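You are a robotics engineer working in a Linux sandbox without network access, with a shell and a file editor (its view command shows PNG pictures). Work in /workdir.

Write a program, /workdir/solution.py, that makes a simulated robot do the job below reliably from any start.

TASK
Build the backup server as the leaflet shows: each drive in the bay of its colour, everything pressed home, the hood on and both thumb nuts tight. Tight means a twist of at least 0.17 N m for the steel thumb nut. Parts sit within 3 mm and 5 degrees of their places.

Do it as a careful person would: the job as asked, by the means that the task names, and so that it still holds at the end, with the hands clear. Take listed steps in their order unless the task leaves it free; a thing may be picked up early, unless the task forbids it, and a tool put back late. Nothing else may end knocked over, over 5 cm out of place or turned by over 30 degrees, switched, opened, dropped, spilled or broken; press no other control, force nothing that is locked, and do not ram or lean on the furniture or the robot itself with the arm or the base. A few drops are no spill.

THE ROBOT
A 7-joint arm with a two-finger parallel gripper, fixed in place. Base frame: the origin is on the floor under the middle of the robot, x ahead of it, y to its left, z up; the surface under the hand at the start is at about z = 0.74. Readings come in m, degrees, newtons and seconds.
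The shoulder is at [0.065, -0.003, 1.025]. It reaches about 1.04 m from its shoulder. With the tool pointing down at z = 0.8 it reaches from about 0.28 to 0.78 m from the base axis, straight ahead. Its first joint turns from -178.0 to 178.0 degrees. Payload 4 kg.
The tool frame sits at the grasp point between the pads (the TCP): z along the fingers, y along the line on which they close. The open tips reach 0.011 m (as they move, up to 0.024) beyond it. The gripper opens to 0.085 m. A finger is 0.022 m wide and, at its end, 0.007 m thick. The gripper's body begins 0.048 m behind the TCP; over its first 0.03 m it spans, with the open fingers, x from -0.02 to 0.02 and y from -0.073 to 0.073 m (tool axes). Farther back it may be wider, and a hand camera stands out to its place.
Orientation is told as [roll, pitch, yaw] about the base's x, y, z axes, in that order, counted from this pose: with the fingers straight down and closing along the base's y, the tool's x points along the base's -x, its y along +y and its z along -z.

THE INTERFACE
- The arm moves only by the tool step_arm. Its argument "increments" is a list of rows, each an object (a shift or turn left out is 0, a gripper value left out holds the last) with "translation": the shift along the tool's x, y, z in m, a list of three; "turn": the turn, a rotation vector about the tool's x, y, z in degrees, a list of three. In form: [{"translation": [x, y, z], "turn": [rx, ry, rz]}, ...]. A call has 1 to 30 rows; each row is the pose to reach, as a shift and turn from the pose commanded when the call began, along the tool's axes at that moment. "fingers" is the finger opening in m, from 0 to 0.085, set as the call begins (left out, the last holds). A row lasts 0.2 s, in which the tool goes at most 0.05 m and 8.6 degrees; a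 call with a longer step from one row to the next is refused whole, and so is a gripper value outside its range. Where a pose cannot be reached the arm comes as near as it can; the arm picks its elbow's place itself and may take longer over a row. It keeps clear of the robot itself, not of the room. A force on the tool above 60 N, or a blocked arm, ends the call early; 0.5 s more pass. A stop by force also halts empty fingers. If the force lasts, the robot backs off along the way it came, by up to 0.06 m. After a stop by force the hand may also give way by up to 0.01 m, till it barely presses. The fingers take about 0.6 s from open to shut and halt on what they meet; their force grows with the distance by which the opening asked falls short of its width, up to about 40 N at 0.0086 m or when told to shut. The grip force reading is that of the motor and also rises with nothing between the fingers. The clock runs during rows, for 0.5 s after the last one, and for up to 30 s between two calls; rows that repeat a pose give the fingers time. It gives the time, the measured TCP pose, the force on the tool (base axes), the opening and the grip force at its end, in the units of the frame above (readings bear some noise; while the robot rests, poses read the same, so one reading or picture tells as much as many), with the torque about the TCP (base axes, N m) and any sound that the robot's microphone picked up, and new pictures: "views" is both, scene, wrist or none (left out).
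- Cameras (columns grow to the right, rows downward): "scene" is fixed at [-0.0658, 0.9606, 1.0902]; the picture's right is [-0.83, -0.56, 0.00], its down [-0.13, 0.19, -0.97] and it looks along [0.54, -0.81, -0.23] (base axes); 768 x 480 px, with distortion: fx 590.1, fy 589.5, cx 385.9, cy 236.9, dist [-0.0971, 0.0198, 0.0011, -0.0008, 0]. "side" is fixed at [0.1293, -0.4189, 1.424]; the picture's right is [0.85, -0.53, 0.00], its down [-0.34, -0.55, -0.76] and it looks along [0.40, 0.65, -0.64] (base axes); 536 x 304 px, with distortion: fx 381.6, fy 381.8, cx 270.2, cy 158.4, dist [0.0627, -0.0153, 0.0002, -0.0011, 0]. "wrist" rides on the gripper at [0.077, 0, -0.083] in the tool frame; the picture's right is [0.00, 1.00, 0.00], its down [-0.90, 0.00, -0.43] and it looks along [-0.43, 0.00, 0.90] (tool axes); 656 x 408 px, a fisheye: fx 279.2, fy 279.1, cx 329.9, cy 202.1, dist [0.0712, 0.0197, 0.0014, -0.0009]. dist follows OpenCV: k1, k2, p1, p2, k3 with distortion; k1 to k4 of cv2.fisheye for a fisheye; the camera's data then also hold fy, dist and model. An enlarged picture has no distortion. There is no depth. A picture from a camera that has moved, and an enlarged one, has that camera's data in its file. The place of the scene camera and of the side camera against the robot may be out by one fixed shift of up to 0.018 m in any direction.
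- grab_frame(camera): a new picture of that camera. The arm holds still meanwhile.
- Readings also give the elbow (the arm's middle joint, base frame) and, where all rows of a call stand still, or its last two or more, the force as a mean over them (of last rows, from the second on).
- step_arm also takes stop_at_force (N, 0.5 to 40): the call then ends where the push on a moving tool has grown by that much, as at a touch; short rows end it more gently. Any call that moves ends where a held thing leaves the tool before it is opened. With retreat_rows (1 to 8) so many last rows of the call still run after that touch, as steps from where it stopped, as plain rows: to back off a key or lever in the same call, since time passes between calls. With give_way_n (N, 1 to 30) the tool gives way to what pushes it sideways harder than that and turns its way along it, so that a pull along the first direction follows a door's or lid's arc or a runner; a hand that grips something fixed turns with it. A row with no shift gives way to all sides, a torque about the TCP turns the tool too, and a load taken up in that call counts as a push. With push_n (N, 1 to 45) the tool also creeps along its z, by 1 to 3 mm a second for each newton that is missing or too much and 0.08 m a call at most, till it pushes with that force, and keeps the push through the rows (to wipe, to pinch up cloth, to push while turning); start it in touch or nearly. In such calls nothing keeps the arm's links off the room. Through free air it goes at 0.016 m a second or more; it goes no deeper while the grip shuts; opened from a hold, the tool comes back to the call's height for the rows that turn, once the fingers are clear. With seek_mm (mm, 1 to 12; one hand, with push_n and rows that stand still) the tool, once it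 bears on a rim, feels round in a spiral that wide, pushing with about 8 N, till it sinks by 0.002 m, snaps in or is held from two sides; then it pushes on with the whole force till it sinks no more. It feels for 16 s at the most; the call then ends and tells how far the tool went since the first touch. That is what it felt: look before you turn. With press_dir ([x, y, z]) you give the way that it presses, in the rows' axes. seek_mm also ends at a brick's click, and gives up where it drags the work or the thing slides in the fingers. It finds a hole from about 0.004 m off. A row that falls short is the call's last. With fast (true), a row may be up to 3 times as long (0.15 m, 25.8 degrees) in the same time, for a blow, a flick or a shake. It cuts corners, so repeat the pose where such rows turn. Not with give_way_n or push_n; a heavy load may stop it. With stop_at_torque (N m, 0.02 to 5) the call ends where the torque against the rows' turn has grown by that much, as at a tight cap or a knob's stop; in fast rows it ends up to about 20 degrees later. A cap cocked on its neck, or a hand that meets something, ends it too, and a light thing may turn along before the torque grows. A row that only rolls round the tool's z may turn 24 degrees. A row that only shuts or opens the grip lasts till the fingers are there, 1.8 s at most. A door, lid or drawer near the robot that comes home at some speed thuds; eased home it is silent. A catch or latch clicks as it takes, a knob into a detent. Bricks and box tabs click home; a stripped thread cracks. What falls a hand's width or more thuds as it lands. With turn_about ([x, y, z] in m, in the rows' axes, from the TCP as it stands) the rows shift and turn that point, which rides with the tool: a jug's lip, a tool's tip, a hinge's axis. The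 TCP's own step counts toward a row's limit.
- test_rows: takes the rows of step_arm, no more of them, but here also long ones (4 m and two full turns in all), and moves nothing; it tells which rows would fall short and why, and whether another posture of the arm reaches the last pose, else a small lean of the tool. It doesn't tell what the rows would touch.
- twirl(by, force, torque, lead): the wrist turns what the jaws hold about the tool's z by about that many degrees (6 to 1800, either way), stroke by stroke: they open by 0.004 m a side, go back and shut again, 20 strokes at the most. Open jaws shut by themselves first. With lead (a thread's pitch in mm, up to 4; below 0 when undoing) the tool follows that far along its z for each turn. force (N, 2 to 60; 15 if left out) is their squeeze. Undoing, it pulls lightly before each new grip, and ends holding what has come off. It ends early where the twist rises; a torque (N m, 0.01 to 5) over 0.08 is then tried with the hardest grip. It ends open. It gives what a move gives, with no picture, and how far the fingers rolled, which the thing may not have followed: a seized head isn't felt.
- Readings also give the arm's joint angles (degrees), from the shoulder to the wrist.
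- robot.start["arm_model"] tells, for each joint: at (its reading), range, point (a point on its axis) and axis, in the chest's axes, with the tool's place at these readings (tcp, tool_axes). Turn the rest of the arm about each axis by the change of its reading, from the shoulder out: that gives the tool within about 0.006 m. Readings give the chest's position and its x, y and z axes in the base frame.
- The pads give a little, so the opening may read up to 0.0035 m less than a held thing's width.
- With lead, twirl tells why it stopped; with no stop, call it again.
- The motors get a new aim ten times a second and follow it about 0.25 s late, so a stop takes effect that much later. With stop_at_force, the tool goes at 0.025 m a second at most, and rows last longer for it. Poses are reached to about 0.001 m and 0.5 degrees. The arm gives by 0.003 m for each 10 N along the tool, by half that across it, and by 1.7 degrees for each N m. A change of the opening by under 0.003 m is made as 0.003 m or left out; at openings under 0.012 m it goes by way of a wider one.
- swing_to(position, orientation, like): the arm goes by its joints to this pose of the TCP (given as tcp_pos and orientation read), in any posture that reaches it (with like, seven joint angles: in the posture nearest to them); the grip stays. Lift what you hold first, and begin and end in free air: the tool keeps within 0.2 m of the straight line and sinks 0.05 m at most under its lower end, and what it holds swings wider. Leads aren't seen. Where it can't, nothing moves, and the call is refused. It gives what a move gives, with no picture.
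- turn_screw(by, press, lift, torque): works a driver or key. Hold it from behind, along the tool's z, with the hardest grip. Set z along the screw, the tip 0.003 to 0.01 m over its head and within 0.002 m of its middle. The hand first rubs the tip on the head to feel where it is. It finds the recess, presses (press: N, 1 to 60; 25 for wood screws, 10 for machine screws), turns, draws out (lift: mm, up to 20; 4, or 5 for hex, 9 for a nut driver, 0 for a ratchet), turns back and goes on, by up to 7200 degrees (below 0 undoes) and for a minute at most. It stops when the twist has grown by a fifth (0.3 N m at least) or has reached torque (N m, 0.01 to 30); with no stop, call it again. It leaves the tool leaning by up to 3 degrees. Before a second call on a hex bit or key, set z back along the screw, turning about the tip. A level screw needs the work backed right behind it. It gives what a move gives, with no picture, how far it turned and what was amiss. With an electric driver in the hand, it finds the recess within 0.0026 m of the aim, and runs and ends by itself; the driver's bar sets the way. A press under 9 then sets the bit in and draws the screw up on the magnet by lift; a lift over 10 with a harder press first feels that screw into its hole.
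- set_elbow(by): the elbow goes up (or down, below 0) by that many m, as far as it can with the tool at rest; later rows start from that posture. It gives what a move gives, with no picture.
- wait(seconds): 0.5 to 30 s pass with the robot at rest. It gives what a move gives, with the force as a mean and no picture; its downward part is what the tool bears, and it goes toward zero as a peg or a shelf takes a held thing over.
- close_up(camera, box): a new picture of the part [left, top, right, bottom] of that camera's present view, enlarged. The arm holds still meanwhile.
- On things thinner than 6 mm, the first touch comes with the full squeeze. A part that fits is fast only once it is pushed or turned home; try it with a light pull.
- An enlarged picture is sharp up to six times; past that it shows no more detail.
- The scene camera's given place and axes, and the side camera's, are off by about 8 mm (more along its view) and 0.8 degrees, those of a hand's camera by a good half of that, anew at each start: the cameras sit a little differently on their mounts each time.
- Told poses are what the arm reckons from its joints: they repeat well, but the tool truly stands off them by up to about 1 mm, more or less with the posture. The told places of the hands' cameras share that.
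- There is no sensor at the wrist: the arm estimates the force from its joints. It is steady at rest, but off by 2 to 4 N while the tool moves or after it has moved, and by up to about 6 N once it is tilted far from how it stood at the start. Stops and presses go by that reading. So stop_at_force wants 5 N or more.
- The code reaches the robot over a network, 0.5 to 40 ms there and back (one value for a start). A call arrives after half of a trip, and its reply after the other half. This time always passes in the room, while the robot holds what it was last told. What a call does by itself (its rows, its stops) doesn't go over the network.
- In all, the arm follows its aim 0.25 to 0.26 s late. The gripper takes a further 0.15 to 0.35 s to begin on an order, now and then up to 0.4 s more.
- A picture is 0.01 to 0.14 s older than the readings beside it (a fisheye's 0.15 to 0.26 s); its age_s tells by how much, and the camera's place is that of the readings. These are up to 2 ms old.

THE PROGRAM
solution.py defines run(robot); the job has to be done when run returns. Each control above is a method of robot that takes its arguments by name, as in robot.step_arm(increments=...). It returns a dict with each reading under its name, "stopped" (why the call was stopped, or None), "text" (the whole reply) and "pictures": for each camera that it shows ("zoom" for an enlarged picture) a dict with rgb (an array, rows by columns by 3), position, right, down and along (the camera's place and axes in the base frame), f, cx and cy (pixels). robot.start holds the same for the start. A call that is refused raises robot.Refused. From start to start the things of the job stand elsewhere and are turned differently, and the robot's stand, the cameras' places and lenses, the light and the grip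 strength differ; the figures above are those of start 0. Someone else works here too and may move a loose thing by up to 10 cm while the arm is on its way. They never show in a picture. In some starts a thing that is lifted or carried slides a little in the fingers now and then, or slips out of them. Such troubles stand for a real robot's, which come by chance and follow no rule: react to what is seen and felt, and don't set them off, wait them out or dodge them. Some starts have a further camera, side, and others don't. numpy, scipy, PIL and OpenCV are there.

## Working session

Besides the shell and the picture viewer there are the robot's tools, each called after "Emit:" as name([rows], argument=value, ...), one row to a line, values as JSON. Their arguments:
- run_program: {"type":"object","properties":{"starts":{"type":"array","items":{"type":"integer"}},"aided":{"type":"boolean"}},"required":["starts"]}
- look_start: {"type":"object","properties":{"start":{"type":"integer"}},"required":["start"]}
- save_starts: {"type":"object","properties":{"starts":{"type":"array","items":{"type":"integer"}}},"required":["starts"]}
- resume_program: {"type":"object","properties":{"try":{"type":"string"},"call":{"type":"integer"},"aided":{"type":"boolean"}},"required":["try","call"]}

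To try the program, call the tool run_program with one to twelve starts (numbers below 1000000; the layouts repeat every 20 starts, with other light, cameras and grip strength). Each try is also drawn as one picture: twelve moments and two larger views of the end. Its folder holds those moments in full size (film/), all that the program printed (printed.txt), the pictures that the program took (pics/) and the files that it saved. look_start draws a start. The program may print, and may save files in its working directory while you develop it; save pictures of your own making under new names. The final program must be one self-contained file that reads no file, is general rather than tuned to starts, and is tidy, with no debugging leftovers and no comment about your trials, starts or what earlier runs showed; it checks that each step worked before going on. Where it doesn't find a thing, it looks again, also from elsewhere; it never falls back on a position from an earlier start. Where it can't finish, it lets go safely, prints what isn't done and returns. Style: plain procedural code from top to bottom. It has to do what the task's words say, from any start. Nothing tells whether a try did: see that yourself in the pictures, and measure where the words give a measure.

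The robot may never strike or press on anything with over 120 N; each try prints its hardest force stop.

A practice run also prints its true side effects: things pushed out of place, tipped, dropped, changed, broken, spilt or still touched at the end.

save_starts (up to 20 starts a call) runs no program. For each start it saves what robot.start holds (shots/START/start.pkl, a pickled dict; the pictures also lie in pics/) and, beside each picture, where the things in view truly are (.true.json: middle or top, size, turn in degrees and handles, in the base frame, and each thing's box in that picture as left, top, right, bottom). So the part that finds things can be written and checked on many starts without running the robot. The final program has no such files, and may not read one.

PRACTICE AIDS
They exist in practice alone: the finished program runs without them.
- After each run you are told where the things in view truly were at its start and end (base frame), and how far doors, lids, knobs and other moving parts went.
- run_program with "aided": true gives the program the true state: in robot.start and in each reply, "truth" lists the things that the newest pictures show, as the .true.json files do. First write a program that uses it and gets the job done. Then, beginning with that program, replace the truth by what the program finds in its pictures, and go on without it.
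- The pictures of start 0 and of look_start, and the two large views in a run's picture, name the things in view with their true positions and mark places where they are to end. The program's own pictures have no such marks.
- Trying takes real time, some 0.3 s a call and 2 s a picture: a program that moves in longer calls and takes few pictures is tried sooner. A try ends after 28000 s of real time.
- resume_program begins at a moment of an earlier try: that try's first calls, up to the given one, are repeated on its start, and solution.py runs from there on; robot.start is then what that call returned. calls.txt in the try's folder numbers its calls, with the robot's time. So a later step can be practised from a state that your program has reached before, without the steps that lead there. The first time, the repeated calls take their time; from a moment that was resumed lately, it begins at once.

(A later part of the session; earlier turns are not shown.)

```bash
cd /workdir && cat src/g_plan.py src/h_job.py
```

```text
# ---------------------------------------------------------------- choosing grasps

def pad_area(kind, tool, width):
    """How many square millimetres of a pad bear on the part; the tool is given in the part's frame."""
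    pad = np.stack(np.meshgrid(np.arange(-10.5, 11), [0], -np.arange(0.5, 30)), -1).reshape(-1, 3) * MM + UP * tip_reach(width)
    return np.sum((np.abs(carry(tool, pad)) < size_of(kind) / 2).all(1))


def grips(kind, frame):
    """Ways to hold a part that stands or lies at that pose: (cost, the tool in the part's frame, width)."""
    size, depth = size_of(kind), KINDS[kind]['depth'] * MM
    leans = (0, 7, -7, 15, -15, 22, -22, 30, -30, 38, -38, 45, -45, 52, -52, 60, -60, 75, -75, 90, -90, 105, -105, 135, -135, 180)
    rolls = (0, 35, -35) if kind == 'hood' else (0,)
    for yaw, lean, roll, short in itertools.product(range(0, 360, 15 if kind == 'nut' else 90), leans, rolls, (0, 0.2, 0.4)):
        axes = tool_axes(yaw) @ turn([0, lean, 0]) @ turn([roll, 0, 0])
        slope = angle(frame[:3, :3] @ axes[:, 2], -UP)
        width = size[0] - 0.6 * MM if kind == 'nut' else np.abs(axes[:, 1]) @ size
        if slope > 62 or width > 0.072:
            continue
        spot = UP * (size[2] / 2 - (0.6 - short) * depth) * (abs(lean) <= 60)
        tool = pose(spot + axes[:, 2] * (0.4 * depth - tip_reach(width)), axes)
        if roll:
            tool = pose(axes[:, 2] * (0.011 - short * depth / 2 - tip_reach(width)), axes)
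        over = lowest_point(hand_boxes(frame @ tool, width)[:4]) - ground_under(frame[:3, 3])
        tool = shifted(tool, frame[2, :3] * max(1.2 * MM - over, 0))
        area = pad_area(kind, tool, width)
        if area >= 6:
            across = 0.3 if kind == 'sink' and yaw % 180 else 20 * (width - min(size[:2])) * (kind != 'nut')
            yield slope / 40 + abs(roll) / 10 + 2 * short + across + 30 / area, tool, width


def room_for(name, frame, grip, fixed, gaps):
    """How far to open the fingers beyond the part to come down on it at that pose, and what that costs; or None."""
    _, grasp, width = grip
    tool, body = frame @ grasp, part_boxes(world['parts'][name]['kind'], frame)
    joints = joints_for(tool)
    if joints is None or joints_for(shifted(tool, UP * 0.045)) is None:
        return None
    options = []
    for gap in gaps:
        hand = hand_boxes(tool, width + 2 * gap) + hand_boxes(tool, width)[:4]
        room = min(clearance(hand, fixed + body[1:], UP * 0.12), clearance(hand[4:-4], body[:1]))
        if room > 0.5 * MM:
            options.append((max(4 - room / MM, 0) / 3 + (gaps[0] - gap) * 60 + max(abs(joints[6]) - 90, 0) / 300, width + 2 * gap))
        if room > 4 * MM:
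            break
    return min(options, default=None)


def takeable(name, frame):
    """The grips with which the hand can take the part at that pose: (cost, grip, opening), the simplest first."""
    fixed = obstacles([name])
    options = []
    for grip in grips(world['parts'][name]['kind'], frame):
        room = room_for(name, frame, grip, fixed, [gap * MM for gap in (7, 4.5, 2.5)])
        if room:
            options.append((grip[0] + room[0], grip, room[1]))
    return sorted(options, key=lambda option: option[0])


def best_move(name, options, place, flush=False):
    """The simplest of these grips that can put the part at the place: (grip, opening, the part's turn there); or None."""
    part, fixed = world['parts'][name], obstacles([name])
    turns = symmetries(part['kind'])
    best, least = None, np.inf
    for (cost, grip, opening), (k, twist) in itertools.product(options, enumerate(turns)):
        frame = place @ pose(axes=twist)
        upset = part['kind'] in ('memory', 'stick', 'filter', 'drive') and k and part['pose'][2, 2] > 0.8
        cost += 3 * bool(upset) + angle((frame @ grip[1])[:3, 2], -UP) / 80 + apart(frame, part['pose'])[1] / 600
        if cost >= least or (frame @ grip[1])[2, 2] > -0.45 or flush and abs(grip[1][2, 1]) > 0.01:
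            continue
        room = room_for(name, frame, grip, fixed, [3 * MM, 2 * MM])
        height = UP * (0.145 if part['kind'] == 'hood' and flush else 0.06)
        if room and cost + room[0] < least and joints_for(shifted(frame @ grip[1], height)) is not None:
            best, least = (grip, opening, twist), cost + room[0]
    return best


def resting_places(name, frame):
    """Places to put a part down for a new grip: empty holders, then free spots, upright and as it lies now."""
    kind = world['parts'][name]['kind']
    others = loose_boxes([name])
    for stand_kind, stand in sorted(world['stands'], key=lambda stand: apart(stand[1], frame)[0]):
        if stand_kind == kind and clearance(part_boxes(kind, stand), others) > 3 * MM:
            yield stand
    tilt = pose(axes=frame[:3, :3] if frame[2, 2] < 0.8 else np.eye(3))
    face = np.abs(tilt[2, :3]).argmax()
    flat = turn(unit(np.cross(tilt[:3, face] * tilt[2, face], UP)) * angle(tilt[:3, face] * tilt[2, face], UP)) @ tilt[:3, :3]
    spots = [carry(world['board'], (x, y, 0)) for x in np.arange(-0.11, 0.1, 0.025) for y in np.arange(-0.36, 0.37, 0.025)]
    spots.sort(key=lambda spot: np.linalg.norm(spot - frame[:3, 3]) + np.linalg.norm(spot - world['base'][:3, 3]))
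    fixed = obstacles([name])[2:]
    for axes in [np.eye(3)] * (kind in ('sink', 'fan', 'hood', 'nut')) + [flat] * int(frame[2, 2] < 0.8):
        used = []
        for spot, yaw in itertools.product(spots, range(0, 360, 45)):
            place = pose(spot, turn(UP * yaw) @ axes)
            place = shifted(place, UP * (spot[2] - lowest_point(part_boxes(kind, place))))
            fresh = all(yaw != other[1] or np.linalg.norm(spot - other[0]) > 0.06 for other in used)
            if fresh and len(used) < 40 and clearance(part_boxes(kind, place), fixed) > (0.012 if kind == 'hood' else 0.03):
                used.append((spot, yaw))
                yield place


def plan_move(name, frame, detours=2):
    """A grip and a goal for the part at that pose: its seat (None), or else a place from which it gets there."""
    options = takeable(name, frame)
    move = best_move(name, options, seat_of(name), flush=True)
    if move or not detours or not options:
        return move and (*move, None)
    for place in resting_places(name, frame):
        if detours < 2 and place[2, 2] < 0.8:
            break
        move = best_move(name, options, place)
        if move and plan_move(name, place @ pose(axes=move[2]), int(place[2, 2] < 0.8)):
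            return (*move, place)
    return None


# ---------------------------------------------------------------- picking and placing

def top_of(name):
    part = world['parts'][name]
    return part['pose'][2, 3] + np.abs(part['pose'][2, :3]) @ size_of(part['kind']) / 2


def holding(width):
    return abs(world['reading']['grip_width'] + 1.5 * MM - width) < min(4.5 * MM, 0.75 * width)


def let_go(width):
    """Opens the fingers just clear of the part and leaves it upward."""
    set_fingers(width + 6 * MM)
    rise(0.04, stop_at_force=12)


def pick_up(name, grip, opening):
    """Takes the part after a last look from just over it; returns its pose in the tool's frame, or None."""
    part = world['parts'][name]
    _, grasp, width = grip
    tool = part['pose'] @ grasp
    height = np.clip(top_of(name) + 0.022 - lowest_point(hand_boxes(tool, opening)), 0.03, 0.06)
    world['opening'] = opening
    set_fingers(opening)
    if travel(within_reach(shifted(tool, UP * height))):
        rise(0.03)
        part['pose'] = None
        return None
    view = snapshot(part['pose'][:3, 3], 0.025 + max(size_of(part['kind'])) / 2)
    level = pose(part['pose'][:3, 3])
    edges = moved_edges(model_of(part['kind'])[0], inverse(level) @ part['pose'])
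    found, sureness = settle([view], edges, level, leeways(1.5, 0.4, 0.2, 1.5), known_boxes([name]))
    if sureness < DOUBTFUL or apart(found, level)[0] > 4 * MM:
        return None
    part['pose'] = found @ inverse(level) @ part['pose']
    tool = part['pose'] @ grasp
    if slide(shifted(tool, UP * (height - 0.012))) or slide(tool, stop_at_force=9) and apart(world['tool'], tool)[0] > 2.5 * MM:
        rise(0.05)
        return None
    set_fingers(0)
    part['handled'] = True
    if not holding(width):
        let_go(max(width, world['reading']['grip_width']))
        return None
    held = inverse(world['tool']) @ part['pose']
    held = pose(held[:3, 3] * [1, 0, 1], inverse(grasp)[:3, :3])
    if rise(0.03, stop_at_force=20) or not holding(width):
        return lose(name, held)
    return held


def lose(name, held):
    """Notes where a part should be after it has left the hand or stuck, and clears the hand."""
    part = world['parts'][name]
    place = (world['tool'] @ held)[:3, 3]
    if np.linalg.norm((place - part['pose'][:3, 3])[:2]) > 0.02:
        part['pose'] = pose((*place[:2], ground_under(place) + standing_height(part['kind'])), part['pose'][:3, :3])
    if world['reading']['grip_width'] > 1.5 * MM:
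        let_go(world['reading']['grip_width'])
    rise(0.03)
    return None


def moved_edges(edges, frame):
    return np.concatenate([carry(frame, edges[:, :2]), edges[:, 2:] @ frame[:3, :3].T], axis=1)


def settle(views, edges, guess, leeway, cover):
    """The best fit near a guess and how sure it is."""
    near, _ = search(views, edges, guess, leeway, cover, (1.5 * MM, 0.8 * MM, 0.4 * MM), count=300)
    frame, share = fit_edges(views, edges, near, leeway, cover)
    return frame, (share + 1.5 * balance(views, frame, edges, cover)) / 2


def measure_in_hand(view, name, held):
    """The part's pose in the tool's frame, allowing for a slide between the pads; None if the view doesn't show it."""
    kind = world['parts'][name]['kind']
    edges = moved_edges(model_of(kind)[0], held)
    fits = []
    for shift, swing, doubt in ((1, 0.7, 0), (5, 7, 0.06)):
        frame, sureness = settle([view], edges, view['tool'], np.array([shift * MM, 0.4 * MM, shift * MM, 0.4, swing, 0.4]), ())
        fits.append((sureness - doubt, frame))
    sureness, frame = max(fits, key=lambda fit: fit[0])
    return inverse(view['tool']) @ frame @ held if sureness > 0.45 else None


def entry_height(name):
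    """How far over its seat a part is when it meets its slot or stud."""
    if name == 'hood':
        return (STUD_TOP - 20) * MM
    return (STUD_TOP + 7.5 - NUT_SEAT if name in STUDS else SLOTS[name][4] - FLOOR) * MM


def bring_over(name, held, twist, place):
    """Carries the part to just over its seat (or the place) and measures both there; returns its pose in the hand."""
    part = world['parts'][name]
    for attempt in range(3):
        goal = (seat_of(name) if place is None else place) @ pose(axes=twist)
        hover = shifted(goal, UP * (0.013 + (entry_height(name) if place is None else 0.018))) @ inverse(held)
        stop = slide(within_reach(hover), stop_at_force=12) if attempt else travel(within_reach(hover), (name, held))
        if stop == 'no way there':
            return None
        if stop and 'left the tool' in stop:
            return lose(name, held)
        aim = (world['tool'] @ held)[:3, 3] if name == 'hood' else (goal[:3, 3] + (world['tool'] @ held)[:3, 3]) / 2
        view = snapshot(aim, 0.09)
        found = measure_in_hand(view, name, held)
        moved = 0 if found is None else max(apart(found, held)[0] / (4 * MM), apart(found, held)[1] / 3)
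        held = held if found is None else found
        if place is None:
            follow_base([view], loose_boxes([name], opaque=True) + part_boxes(part['kind'], world['tool'] @ held)[:3])
        if moved < 1 and not stop:
            break
    return held


def put_down(name, held, width, twist, place):
    """Sets the part down at a resting place."""
    goal = place @ pose(axes=twist)
    slide(shifted(goal, UP * 0.024) @ inverse(held), stop_at_force=12)
    slide(shifted(goal, -UP * MM) @ inverse(held), stride=0.004, stop_at_force=6)
    world['parts'][name]['pose'] = world['tool'] @ held
    let_go(width)


def insert(name, held, width, twist):
    """Lowers the part into its slot or onto its stud, feels for the way in if it catches, and presses it home."""
    part = world['parts'][name]
    goal = seat_of(name) @ pose(axes=twist)
    entry, snaps = entry_height(name), world['snaps']

    def height():
        return (world['tool'] @ held)[2, 3] - goal[2, 3]
    stop = slide(shifted(goal, UP * (entry + 5 * MM)) @ inverse(held), stop_at_force=12)
    stop = stop or slide(goal @ inverse(held), stride=0.004, stop_at_force=7)
    if stop and 'left the tool' in stop:
        return lose(name, held)
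    if height() > min(entry - 2 * MM, 6 * MM) or name in STUDS:
        press(8, seek_mm=4)
    if name not in STUDS:
        press(40 if part['kind'] not in ('fan', 'filter') else 20, give_way_n=2)
        part['latched'] = world['snaps'] > snaps
    press(2, rows=6, give_way_n=2)
    part['pose'] = world['tool'] @ held
    let_go(width)


# ---------------------------------------------------------------- making parts fast

def in_seat(name):
    """Looks whether the part is in its slot or on its stud; returns how high it stands over its seat, or None."""
    part = world['parts'][name]
    views = look_round(name, seat_of(name), 0.1)
    base = follow_base(views, loose_boxes(opaque=True)) if views else None
    if base is None:
        return None
    seat = base @ inverse(world['base']) @ seat_of(name)
    found, sureness = closest_fit(views, name, shifted(seat, UP * 2 * MM)[None], leeways(1, 3, 1.5, 8 if name in STUDS else 1))
    offset = found[:3, 3] - seat[:3, 3]
    if sureness < 0.5 or np.hypot(*offset[:2]) > 3 * MM or angle(found[:3, 2], UP) > (8 if name in STUDS else 4):
        return None
    part['pose'] = shifted(seat_of(name), UP * offset[2])
    return offset[2]


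def press_on_top(name):
    """Presses a part home with the tips of the shut fingers."""
    part = world['parts'][name]
    top, fixed = np.append(part['pose'][:2, 3], top_of(name)), obstacles([name])
    yaw = tilt_and_yaw(part['pose'][:3, :3])[1]
    for lean, spin in itertools.product((0, 10, -10, 20, -20, 30, -30, 40, -40), (180, 90, 270, 0)):
        axes = tool_axes(yaw + spin) @ turn([0, lean, 0])
        tool = pose(top - axes[:, 2] * tip_reach(0) + axes[:, 0] * 0.011 * np.sign(np.round(axes[2, 0], 2)), axes)
        hover = shifted(tool, UP * 0.012)
        if joints_for(hover) is not None and clearance(hand_boxes(shifted(tool, -UP * 5 * MM), 0), fixed, UP * 0.1) > 3 * MM:
            set_fingers(0)
            if travel(hover):
                return
            snaps = world['snaps']
            slide(shifted(tool, -UP * 6 * MM), stride=0.004, stop_at_force=8)
            press(45)
            if KINDS[part['kind']].get('latch') and world['snaps'] == snaps:
                rise(-4 * MM, hold=3)
            part['latched'] = part['latched'] or world['snaps'] > snaps
            press(2, rows=6)
            rise(0.03)
            return


def tighten(name):
    """Runs a nut down its stud until the twist has risen; True if it did."""
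    part = world['parts'][name]
    spot = part['pose'][:3, 3] + UP * (0.0075 - 0.008)
    inward = unit(np.cross(UP, spot - world['shoulder']))
    yaw = np.degrees(np.arctan2(*(spot - world['shoulder'])[1::-1])) + 180
    for lean in np.arange(0, 12, 0.5):
        axes = tool_axes(yaw, -inward * lean)
        tool = pose(spot - axes[:, 2] * tip_reach(0.0235), axes)
        if joints_for(tool) is not None:
            break
    set_fingers(0.036)
    if travel(within_reach(shifted(tool, UP * 0.02))) or slide(tool, stop_at_force=9):
        rise(0.03)
        return False
    tight = False
    for _ in range(5):
        stop = take_reading(world['robot'].twirl(by=1800, force=15, torque=0.25, lead=1.0))['stopped']
        tight = bool(stop) and 'torque asked for' in stop
        if stop:
            break
    world['opening'] = world['reading']['grip_width']
    let_go(0.03)
    return tight


def finish(name):
    """Makes a part that is in its slot or on its stud fast; True once it is home, None if it isn't there."""
    part = world['parts'][name]
    for attempt in range(3):
        height = in_seat(name)
        if height is None or height > (10 if name in STUDS else 8) * MM:
            return None
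        needs_latch = name in STUDS or KINDS[part['kind']].get('latch') and attempt < 2
        if height < 2.5 * MM and (part['latched'] or not needs_latch):
            return True
        if name in STUDS:
            part['latched'] = tighten(name)
        else:
            press_on_top(name)
    return False


def install(name):
    """Brings a part home, whatever happens to it on the way; False if that can't be done."""
    part = world['parts'][name]
    for _ in range(8):
        near_seat = part['pose'] is not None and np.linalg.norm((part['pose'] - seat_of(name))[:2, 3]) < 0.012
        if near_seat and finish(name):
            part.update(home=True, pose=seat_of(name))
            return True
        if not locate(name):
            return False
        move = plan_move(name, part['pose'])
        if move is None:
            part['pose'] = None
            continue
        grip, opening, twist, place = move
        held = pick_up(name, grip, opening)
        held = None if held is None else bring_over(name, held, twist, place)
        if held is None:
            continue
        if place is None:
            insert(name, held, grip[2], twist)
        else:
            put_down(name, held, grip[2], twist, place)
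    return False


def run(robot):
    wake_up(robot)
    if not find_base():
        print('Not done: the server base was not found.')
        return
    take_stock()
    for name, _, _ in STEPS:
        if not install(name):
            break
    rise(0.05)
    left = [name for name, part in world['parts'].items() if not part['home']]
    print('Not done: ' + ', '.join(left) + '.' if left else 'The server is built.')
```

```bash
cd /workdir && cat src/d_fit.py
```

```text
# ---------------------------------------------------------------- fitting edge models to pictures

def eye_of(view):
    return nudged(view['told'], world['mount_error'])


def project(view, points, eye=None):
    local = carry(inverse(eye_of(view) if eye is None else eye), points)
    return view['f'] * local[..., :2] / np.maximum(local[..., 2:], 0.01) + view['middle']


def cached(view, key, make):
    if key not in view:
        view[key] = make()
    return view[key]


def tone(view):
    """The picture on a square-root scale, in units of its own grain."""
    def make():
        image = cv2.GaussianBlur(np.sqrt(view['rgb'].astype(np.float32) + 4), (0, 0), 0.9)
        return image / (np.median(np.linalg.norm(image[:, 2:] - image[:, :-2], axis=2)) + 0.04)
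    return cached(view, 'tone', make)


def open_sight(view):
    """1 where the hand does not cover the picture."""
    def make():
        size = len(view['rgb'])
        pixels = (np.stack(np.meshgrid(np.arange(82), np.arange(82)), -1).reshape(-1, 2) + 0.5) * size / 82
        eye = eye_of(view)
        rays = carry(eye, 0.3 * np.column_stack([(pixels - view['middle']) / view['f'], np.ones(len(pixels))]))
        free = ~hidden(eye[:3, 3], rays, hand_boxes(view['tool'], view['opening'])[:7])
        return cv2.resize(free.reshape(82, 82).astype(np.float32), (size, size))
    return cached(view, 'sight', make)


def outline(corners, normals, piece=12):
    """Edge pieces round a polygon (mm): ends and the normals of the two faces that meet there."""
    edges = []
    for a, b, normal in zip(corners, np.roll(corners, -1, axis=0), normals):
        edges += edge_pieces(a, b, *normal, piece)
    return edges


def edge_pieces(a, b, first, second, piece=12):
    length = np.linalg.norm(np.subtract(b, a))
    trim = min(0.12, 1.5 / length)
    cuts = np.linspace(trim, 1 - trim, int(length / piece) + 2)
    points = (np.asarray(a) + np.outer(cuts, np.subtract(b, a))) * MM
    return [(p, q, first, second) for p, q in zip(points, points[1:])]


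def rim_edges(x, y, length, width, top, piece=20):
    corners = np.array([(x + i * length / 2, y + j * width / 2, top) for i, j in ((-1, -1), (1, -1), (1, 1), (-1, 1))])
    return outline(corners, [(UP, UP)] * 4, piece)


def box_edges(middle, size):
    edges = []
    for axis, i, j in itertools.product(range(3), (-1, 1), (-1, 1)):
        along, first, second = np.roll(np.eye(3), -axis, axis=0) * [[1], [i], [j]]
        centre = middle + (first + second) * size / 2
        edges += edge_pieces(centre - along * size / 2, centre + along * size / 2, first, second)
    return edges


def base_edges():
    edges = rim_edges(*SLOTS['heat sink'][:2], 28.4, 28.4, FLOOR)
    for x, y, length, width, top, wall in SLOTS.values():
        edges += rim_edges(x, y, length, width, top) + rim_edges(x, y, length - 2 * wall, width - 2 * wall, top)
    return np.array(edges)


def in_sight(view, frame, edges, cover):
    """Which edge pieces face the camera and are not covered."""
    eye = eye_of(view)[:3, 3]
    middles = carry(frame, edges[:, :2].mean(1))
    facing = np.einsum('nij,nj->ni', edges[:, 2:] @ frame[:3, :3].T, unit(eye - middles)).max(1) > 0.05
    cover = list(cover) + hand_boxes(view['tool'], view['opening'])[:7]
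    ends = carry(frame, edges[:, :2])
    pixels = project(view, ends)
    inside = ((pixels > 3) & (pixels < len(view['rgb']) - 4)).all((1, 2))
    long = np.linalg.norm(pixels[:, 1] - pixels[:, 0], axis=1) > 2
    return facing & inside & long & ~hidden(eye, ends[:, 0], cover) & ~hidden(eye, ends[:, 1], cover)


def normals_of(pixels):
    along = unit(pixels[:, 1] - pixels[:, 0])
    return np.column_stack([-along[:, 1], along[:, 0]])


def find_edges(view, pixels, reach):
    """For each edge piece, the nearby point where the picture steps most across it, and its weight."""
    normals = normals_of(pixels)
    offsets = np.arange(-reach - 1.5, reach + 1.51, 0.5)
    spots = pixels[:, :1] + (pixels[:, 1:] - pixels[:, :1]) * np.linspace(0, 1, 12)[:, None]
    grid = spots[:, :, None] + normals[:, None, None] * offsets[:, None]
    samples = cv2.remap(tone(view), grid.reshape(-1, len(offsets), 2).astype(np.float32), None, cv2.INTER_LINEAR,
                        borderMode=cv2.BORDER_REPLICATE)
    profile = samples.reshape(len(pixels), 12, len(offsets), 3).mean(1)
    step = np.linalg.norm(profile[:, 4:] - profile[:, :-4], axis=2)
    before, here, after, offsets = step[:, :-2], step[:, 1:-1], step[:, 2:], offsets[3:-3]
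    merit = np.sqrt(here) * (here >= before) * (here > after) * np.exp(-(offsets / reach) ** 2)
    best = np.arange(len(pixels)), merit.argmax(1)
    shift = 0.25 * (before - after)[best] / np.minimum((before - 2 * here + after)[best], -1e-6)
    weight = (merit[best] > 0) * np.clip((here[best] - 0.7) / 2.5, 0, 1)
    return pixels.mean(1) + normals * (offsets[best[1]] + np.clip(shift, -1, 1))[:, None], weight


def edge_marks(view, frame, edges, cover, reach):
    """The visible edge pieces of a model with the points found for them, within reach (m)."""
    ends = edges[in_sight(view, frame, edges, cover), :2]
    scale = view['f'] / carry(inverse(view['told']), frame[:3, 3])[2]
    if len(ends) == 0:
        return ends, np.zeros((0, 2)), np.zeros(0), scale
    return (ends, *find_edges(view, project(view, carry(frame, ends)), max(reach * scale, 2)), scale)


def misses(view, frame, marks, eye=None):
    """How far (mm) the found points lie off the model's edges."""
    ends, found, _, scale = marks
    pixels = project(view, carry(frame, ends), eye)
    return np.sum((found - pixels[:, 0]) * normals_of(pixels), axis=1) / scale / MM


def fit_edges(views, edges, guess, leeway, cover=(), reaches=(MM, 0.7 * MM)):
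    """Refines a pose; leeway is how far each of its six freedoms (m, degrees) may be expected to be off.

    Returns the pose and the share of its visible edges that the pictures confirm."""
    change = np.zeros(6)
    for reach in reaches:
        marks = [edge_marks(view, nudged(guess, change * leeway), edges, cover, reach) for view in views]

        def residuals(trial):
            frame = nudged(guess, trial * leeway)
            errors = np.concatenate([misses(view, frame, mark) * mark[2] for view, mark in zip(views, marks)]) / 0.25
            return np.concatenate([np.sign(errors) * np.sqrt(np.log1p(errors ** 2)), trial])
        change = least_squares(residuals, change, method='lm', max_nfev=80).x
    frame = nudged(guess, change * leeway)
    confirmed = np.concatenate([(np.abs(misses(view, frame, mark)) < 0.5) * mark[2] for view, mark in zip(views, marks)])
    return frame, confirmed.sum() / max(len(confirmed), 8)


def ridges(image, grain):
    """Edges as doubled-angle vectors, of length near 1 on a sharp edge and 0 beside it or on soft shading."""
    dx, dy = (cv2.Sobel(image, cv2.CV_32F, *order, ksize=1) for order in ((1, 0), (0, 1)))
    xx, yy, xy = (dx * dx).sum(2), (dy * dy).sum(2), (dx * dy).sum(2)
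    power = xx + yy + 1e-6
    sharp = cv2.morphologyEx(np.sqrt(power), cv2.MORPH_TOPHAT, np.ones((7, 7))) ** 2
    strength = sharp / (sharp + grain ** 2) / cv2.dilate(power, np.ones((3, 3)))
    return np.dstack([(xx - yy) * strength, 2 * xy * strength])


def edge_field(view, blur):
    """The view's edges, spread over `blur` pixels."""
    sharp = cached(view, 'ridges', lambda: ridges(tone(view), 1.6) * open_sight(view)[..., None])
    blur = 2 ** (np.round(2 * np.log2(max(blur, 0.7))) / 2)

    def make():
        field = cv2.GaussianBlur(sharp, (0, 0), blur) * np.float32(1.3 * np.hypot(1, 0.8 * blur))
        return field / (1 + (field ** 2).sum(2, keepdims=True) ** 2 * 4) ** 0.25
    return cached(view, blur, make)


def sample(image, pixels):
    pixels = np.ascontiguousarray(pixels, np.float32)
    return cv2.remap(image, pixels, None, cv2.INTER_LINEAR)


def edge_scores(view, frames, edges, blur):
    """For each of many poses, the summed agreement of the model's edges with the view, and their number."""
    local = (inverse(eye_of(view)) @ frames).astype(np.float32)
    vectors = np.stack([edges[:, :2].mean(1), unit(edges[:, 1] - edges[:, 0]), edges[:, 2], edges[:, 3]]).astype(np.float32)
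    points, along, first, second = (np.moveaxis(local[:, :3, :3] @ vector.T, 1, 0) for vector in vectors)
    points = points + local[:, :3, 3].T[:, :, None]
    flat = points[:2] / np.maximum(points[2], 0.01)
    u, v = along[:2] - flat * along[2]
    length = np.sqrt(u * u + v * v) + 1e-6
    facing = np.clip(-8 * np.minimum((first * points).sum(0), (second * points).sum(0)) / points[2], 0, 1)
    pixels = np.moveaxis(flat, 0, 2) * view['f'] + view['middle']
    field = sample(edge_field(view, blur * view['f'] / np.median(local[:, 2, 3])), pixels)
    agreement = (field[..., 0] * (v * v - u * u) - field[..., 1] * 2 * u * v) / length
    seen = facing * sample(open_sight(view), pixels)
    return (agreement * seen).sum(1), (length * seen).sum(1)


def many_poses(changes):
    frames = np.tile(np.eye(4), (len(changes), 1, 1))
    frames[:, :3, :3], frames[:, :3, 3] = turn(changes[:, 3:]), changes[:, :3]
    return frames


def search(views, edges, guess, leeway, cover=(), blurs=(2 * MM, MM, 0.5 * MM), extra=None, count=500):
    """Draws poses round the guess, keeps the best and draws again, on ever sharper edges.

    `extra` scores the poses by something else as well. Returns the best pose and its score."""
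    chance = np.random.default_rng(0)
    clear = [edges[~hidden(eye_of(view)[:3, 3], carry(guess, edges[:, :2].mean(1)), cover)] for view in views]
    changes = chance.normal(size=(3 * count, 6))
    for blur in np.repeat(blurs, 3):
        frames = guess @ many_poses(changes * leeway)
        total, number = sum((np.array(edge_scores(view, frames, shown, blur)) for view, shown in zip(views, clear) if len(shown)),
                            np.zeros((2, len(frames))))
        scores = total / (number + 3) + (extra(frames) if extra else 0)
        order = np.argsort(0.004 * (changes ** 2).sum(1) - scores)[:count // 10]
        best, spread = changes[order], 0.6 * np.cov(changes[order].T) + 1e-5 * np.eye(6)
        drawn = best[(chance.random(count) ** 2 * len(best)).astype(int)] + chance.multivariate_normal(np.zeros(6), spread, count)
        changes = np.concatenate([best, drawn])
    return frames[order[0]], scores[order[0]]


def leeways(shift, lift, tilt, yaw):
    return np.array([shift * MM, shift * MM, lift * MM, tilt, tilt, yaw])


# ---------------------------------------------------------------- finding the base

def top_view(view, image, corner, shape, cell):
    """An image of the view laid out on the xy plane of the frame `corner`; rows follow its y."""
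    to_eye = inverse(eye_of(view)) @ corner
    lens = np.array([[view['f'], 0, view['middle'][0]], [0, view['f'], view['middle'][1]], [0, 0, 1]])
    homography = lens @ np.column_stack([to_eye[:3, 0] * cell, to_eye[:3, 1] * cell, to_eye[:3, 3]])
    return cv2.warpPerspective(image, homography, shape, flags=cv2.INTER_LINEAR | cv2.WARP_INVERSE_MAP)


def tint(rgb):
    """Colour without its brightness."""
    rgb = np.asarray(rgb, np.float32) + 8
    return rgb / rgb.sum(-1, keepdims=True)


def spot_base(view, around, span, yaws, cell):
    """The best match of the row of coloured bays near a pose, and its correlation."""
    pattern = np.zeros((int(0.25 / cell), int(0.16 / cell), 3), np.float32) + tint((25, 60, 40))
    for name, (x, y, length, width, _, _) in SLOTS.items():
        colour = world['parts'][name]['colour']
        corners = [(int((x + 80 + side * (length / 2 - 2)) * MM / cell), int((y + 125 + side * (width / 2 - 2)) * MM / cell)) for side in (-1, 1)]
        paint = PAINTS[colour] if 'drive' in name else PAINTS['white']
        cv2.rectangle(pattern, *corners, tint(paint).tolist(), max(int(5 * MM / cell), 2))
    pattern = cv2.GaussianBlur(pattern, (0, 0), 1.2)
    image = cv2.GaussianBlur(tint(view['rgb']), (0, 0), 1.5) - np.float32(1 / 3)
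    shape = (int((2 * span + 0.16) / cell), int((2 * span + 0.25) / cell))
    best = (around, -1)
    for yaw in yaws:
        frame = around @ pose(axes=turn(UP * yaw))
        laid_out = top_view(view, image, frame @ pose((-span - 0.08, -span - 0.125, 0.054)), shape, cell)
        _, score, _, (column, row) = cv2.minMaxLoc(cv2.matchTemplate(laid_out, pattern, cv2.TM_CCOEFF_NORMED))
        if score > best[1]:
            best = (frame @ pose((column * cell - span, row * cell - span, 0)), score)
    return best


def base_in_view(view, around, span):
    """The base's pose from one view, searched for near a guess, and how well its edges fit."""
    rough, _ = spot_base(view, around, span, np.arange(-6, 6.1, 1.5), 1.5 * MM)
    cover = loose_boxes(opaque=True)
    near, _ = search([view], base_edges(), rough, leeways(2.5, 8, 0.7, 1), cover)
    return fit_edges([view], base_edges(), near, leeways(2, 3, 0.7, 1), cover)


def calibrate(views, frames):
    """Solves for the camera's mount and the base's pose together; frames are the base's fits in each view."""
    edges, guess = base_edges(), levelled(frames[0])
    marks = [edge_marks(view, frame, edges, (), MM) for view, frame in zip(views, frames)]
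    leeway = np.concatenate([leeways(6, 8, 0.6, 0.6), leeways(20, 10, 0.15, 5), np.full(3 * len(views), 0.3 * MM)])

    def residuals(trial):
        change = trial * leeway
        errors = [misses(view, shifted(nudged(guess, change[6:12]), wobble), mark, nudged(view['told'], change[:6])) * mark[2]
                  for view, mark, wobble in zip(views, marks, change[12:].reshape(-1, 3))]
        errors = np.concatenate(errors) / 0.3
        return np.concatenate([np.sign(errors) * np.sqrt(2 * np.sqrt(1 + errors ** 2) - 2), 2 * trial])
    change = least_squares(residuals, np.zeros(len(leeway)), method='lm').x * leeway
    world['mount_error'], world['base'] = change[:6], nudged(guess, change[6:12])
    return np.abs(change[12:]).max()


def find_base():
    """Finds the base, from further places if need be, and calibrates the camera on it."""
    for x, y in ((0.57, 0.2), (0.55, -0.2), (0.45, 0.55), (0.4, -0.5), (0.7, 0.1)):
        for view in look((x, y, TABLE_Z + 0.04), 0.34, distance=0.45, yaw=180):
            rough, score = spot_base(view, pose((x, y, TABLE_Z + 0.008)), 0.27, range(0, 360, 6), 3 * MM)
            if score > 0.55 and calibrate_on(rough):
                return True
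    return False


def calibrate_on(rough):
    world['base'], world['board'] = rough, rough @ pose((-0.05, 0, 0))
    views, frames = [], []
    for slant, yaw in (((0.3, 0), 180), ((-0.3, 0), 180), ((0, 0.4), 280), ((0, 0), 250), ((0, -0.4), 110), ((-0.3, -0.1), 60)):
        for view in look(carry(rough, (0, 0, 0.045)), 0.12, slant, 0.28, yaw):
            frame, quality = base_in_view(view, rough, 0.03)
            if quality > 0.55:
                views.append(view)
                frames.append(frame)
    if len(views) >= 4 and calibrate(views, frames) < 2 * MM:
        world['board'] = levelled(world['base']) @ pose((-0.05, 0, 0))
        return True
    world.update(base=None, mount_error=np.zeros(6))
    return False


def follow_base(views, cover):
    """Brings the base's pose up to date, since it slides on the board; returns the fit, or None if it is poor."""
    edges = base_edges()
    near, _ = search(views, edges, world['base'], leeways(2, 1, 0.05, 0.7), cover, (1.5 * MM, 0.6 * MM), count=200)
    frame, share = fit_edges(views, edges, near, leeways(2, 1, 0.05, 0.7), cover)
    if share > 0.6:
        world['base'] = shifted(levelled(frame), UP * (world['board'][2, 3] - frame[2, 3]))
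        for name, part in world['parts'].items():
            if part['home']:
                part['pose'] = seat_of(name)
    return frame if share > 0.6 else None
```

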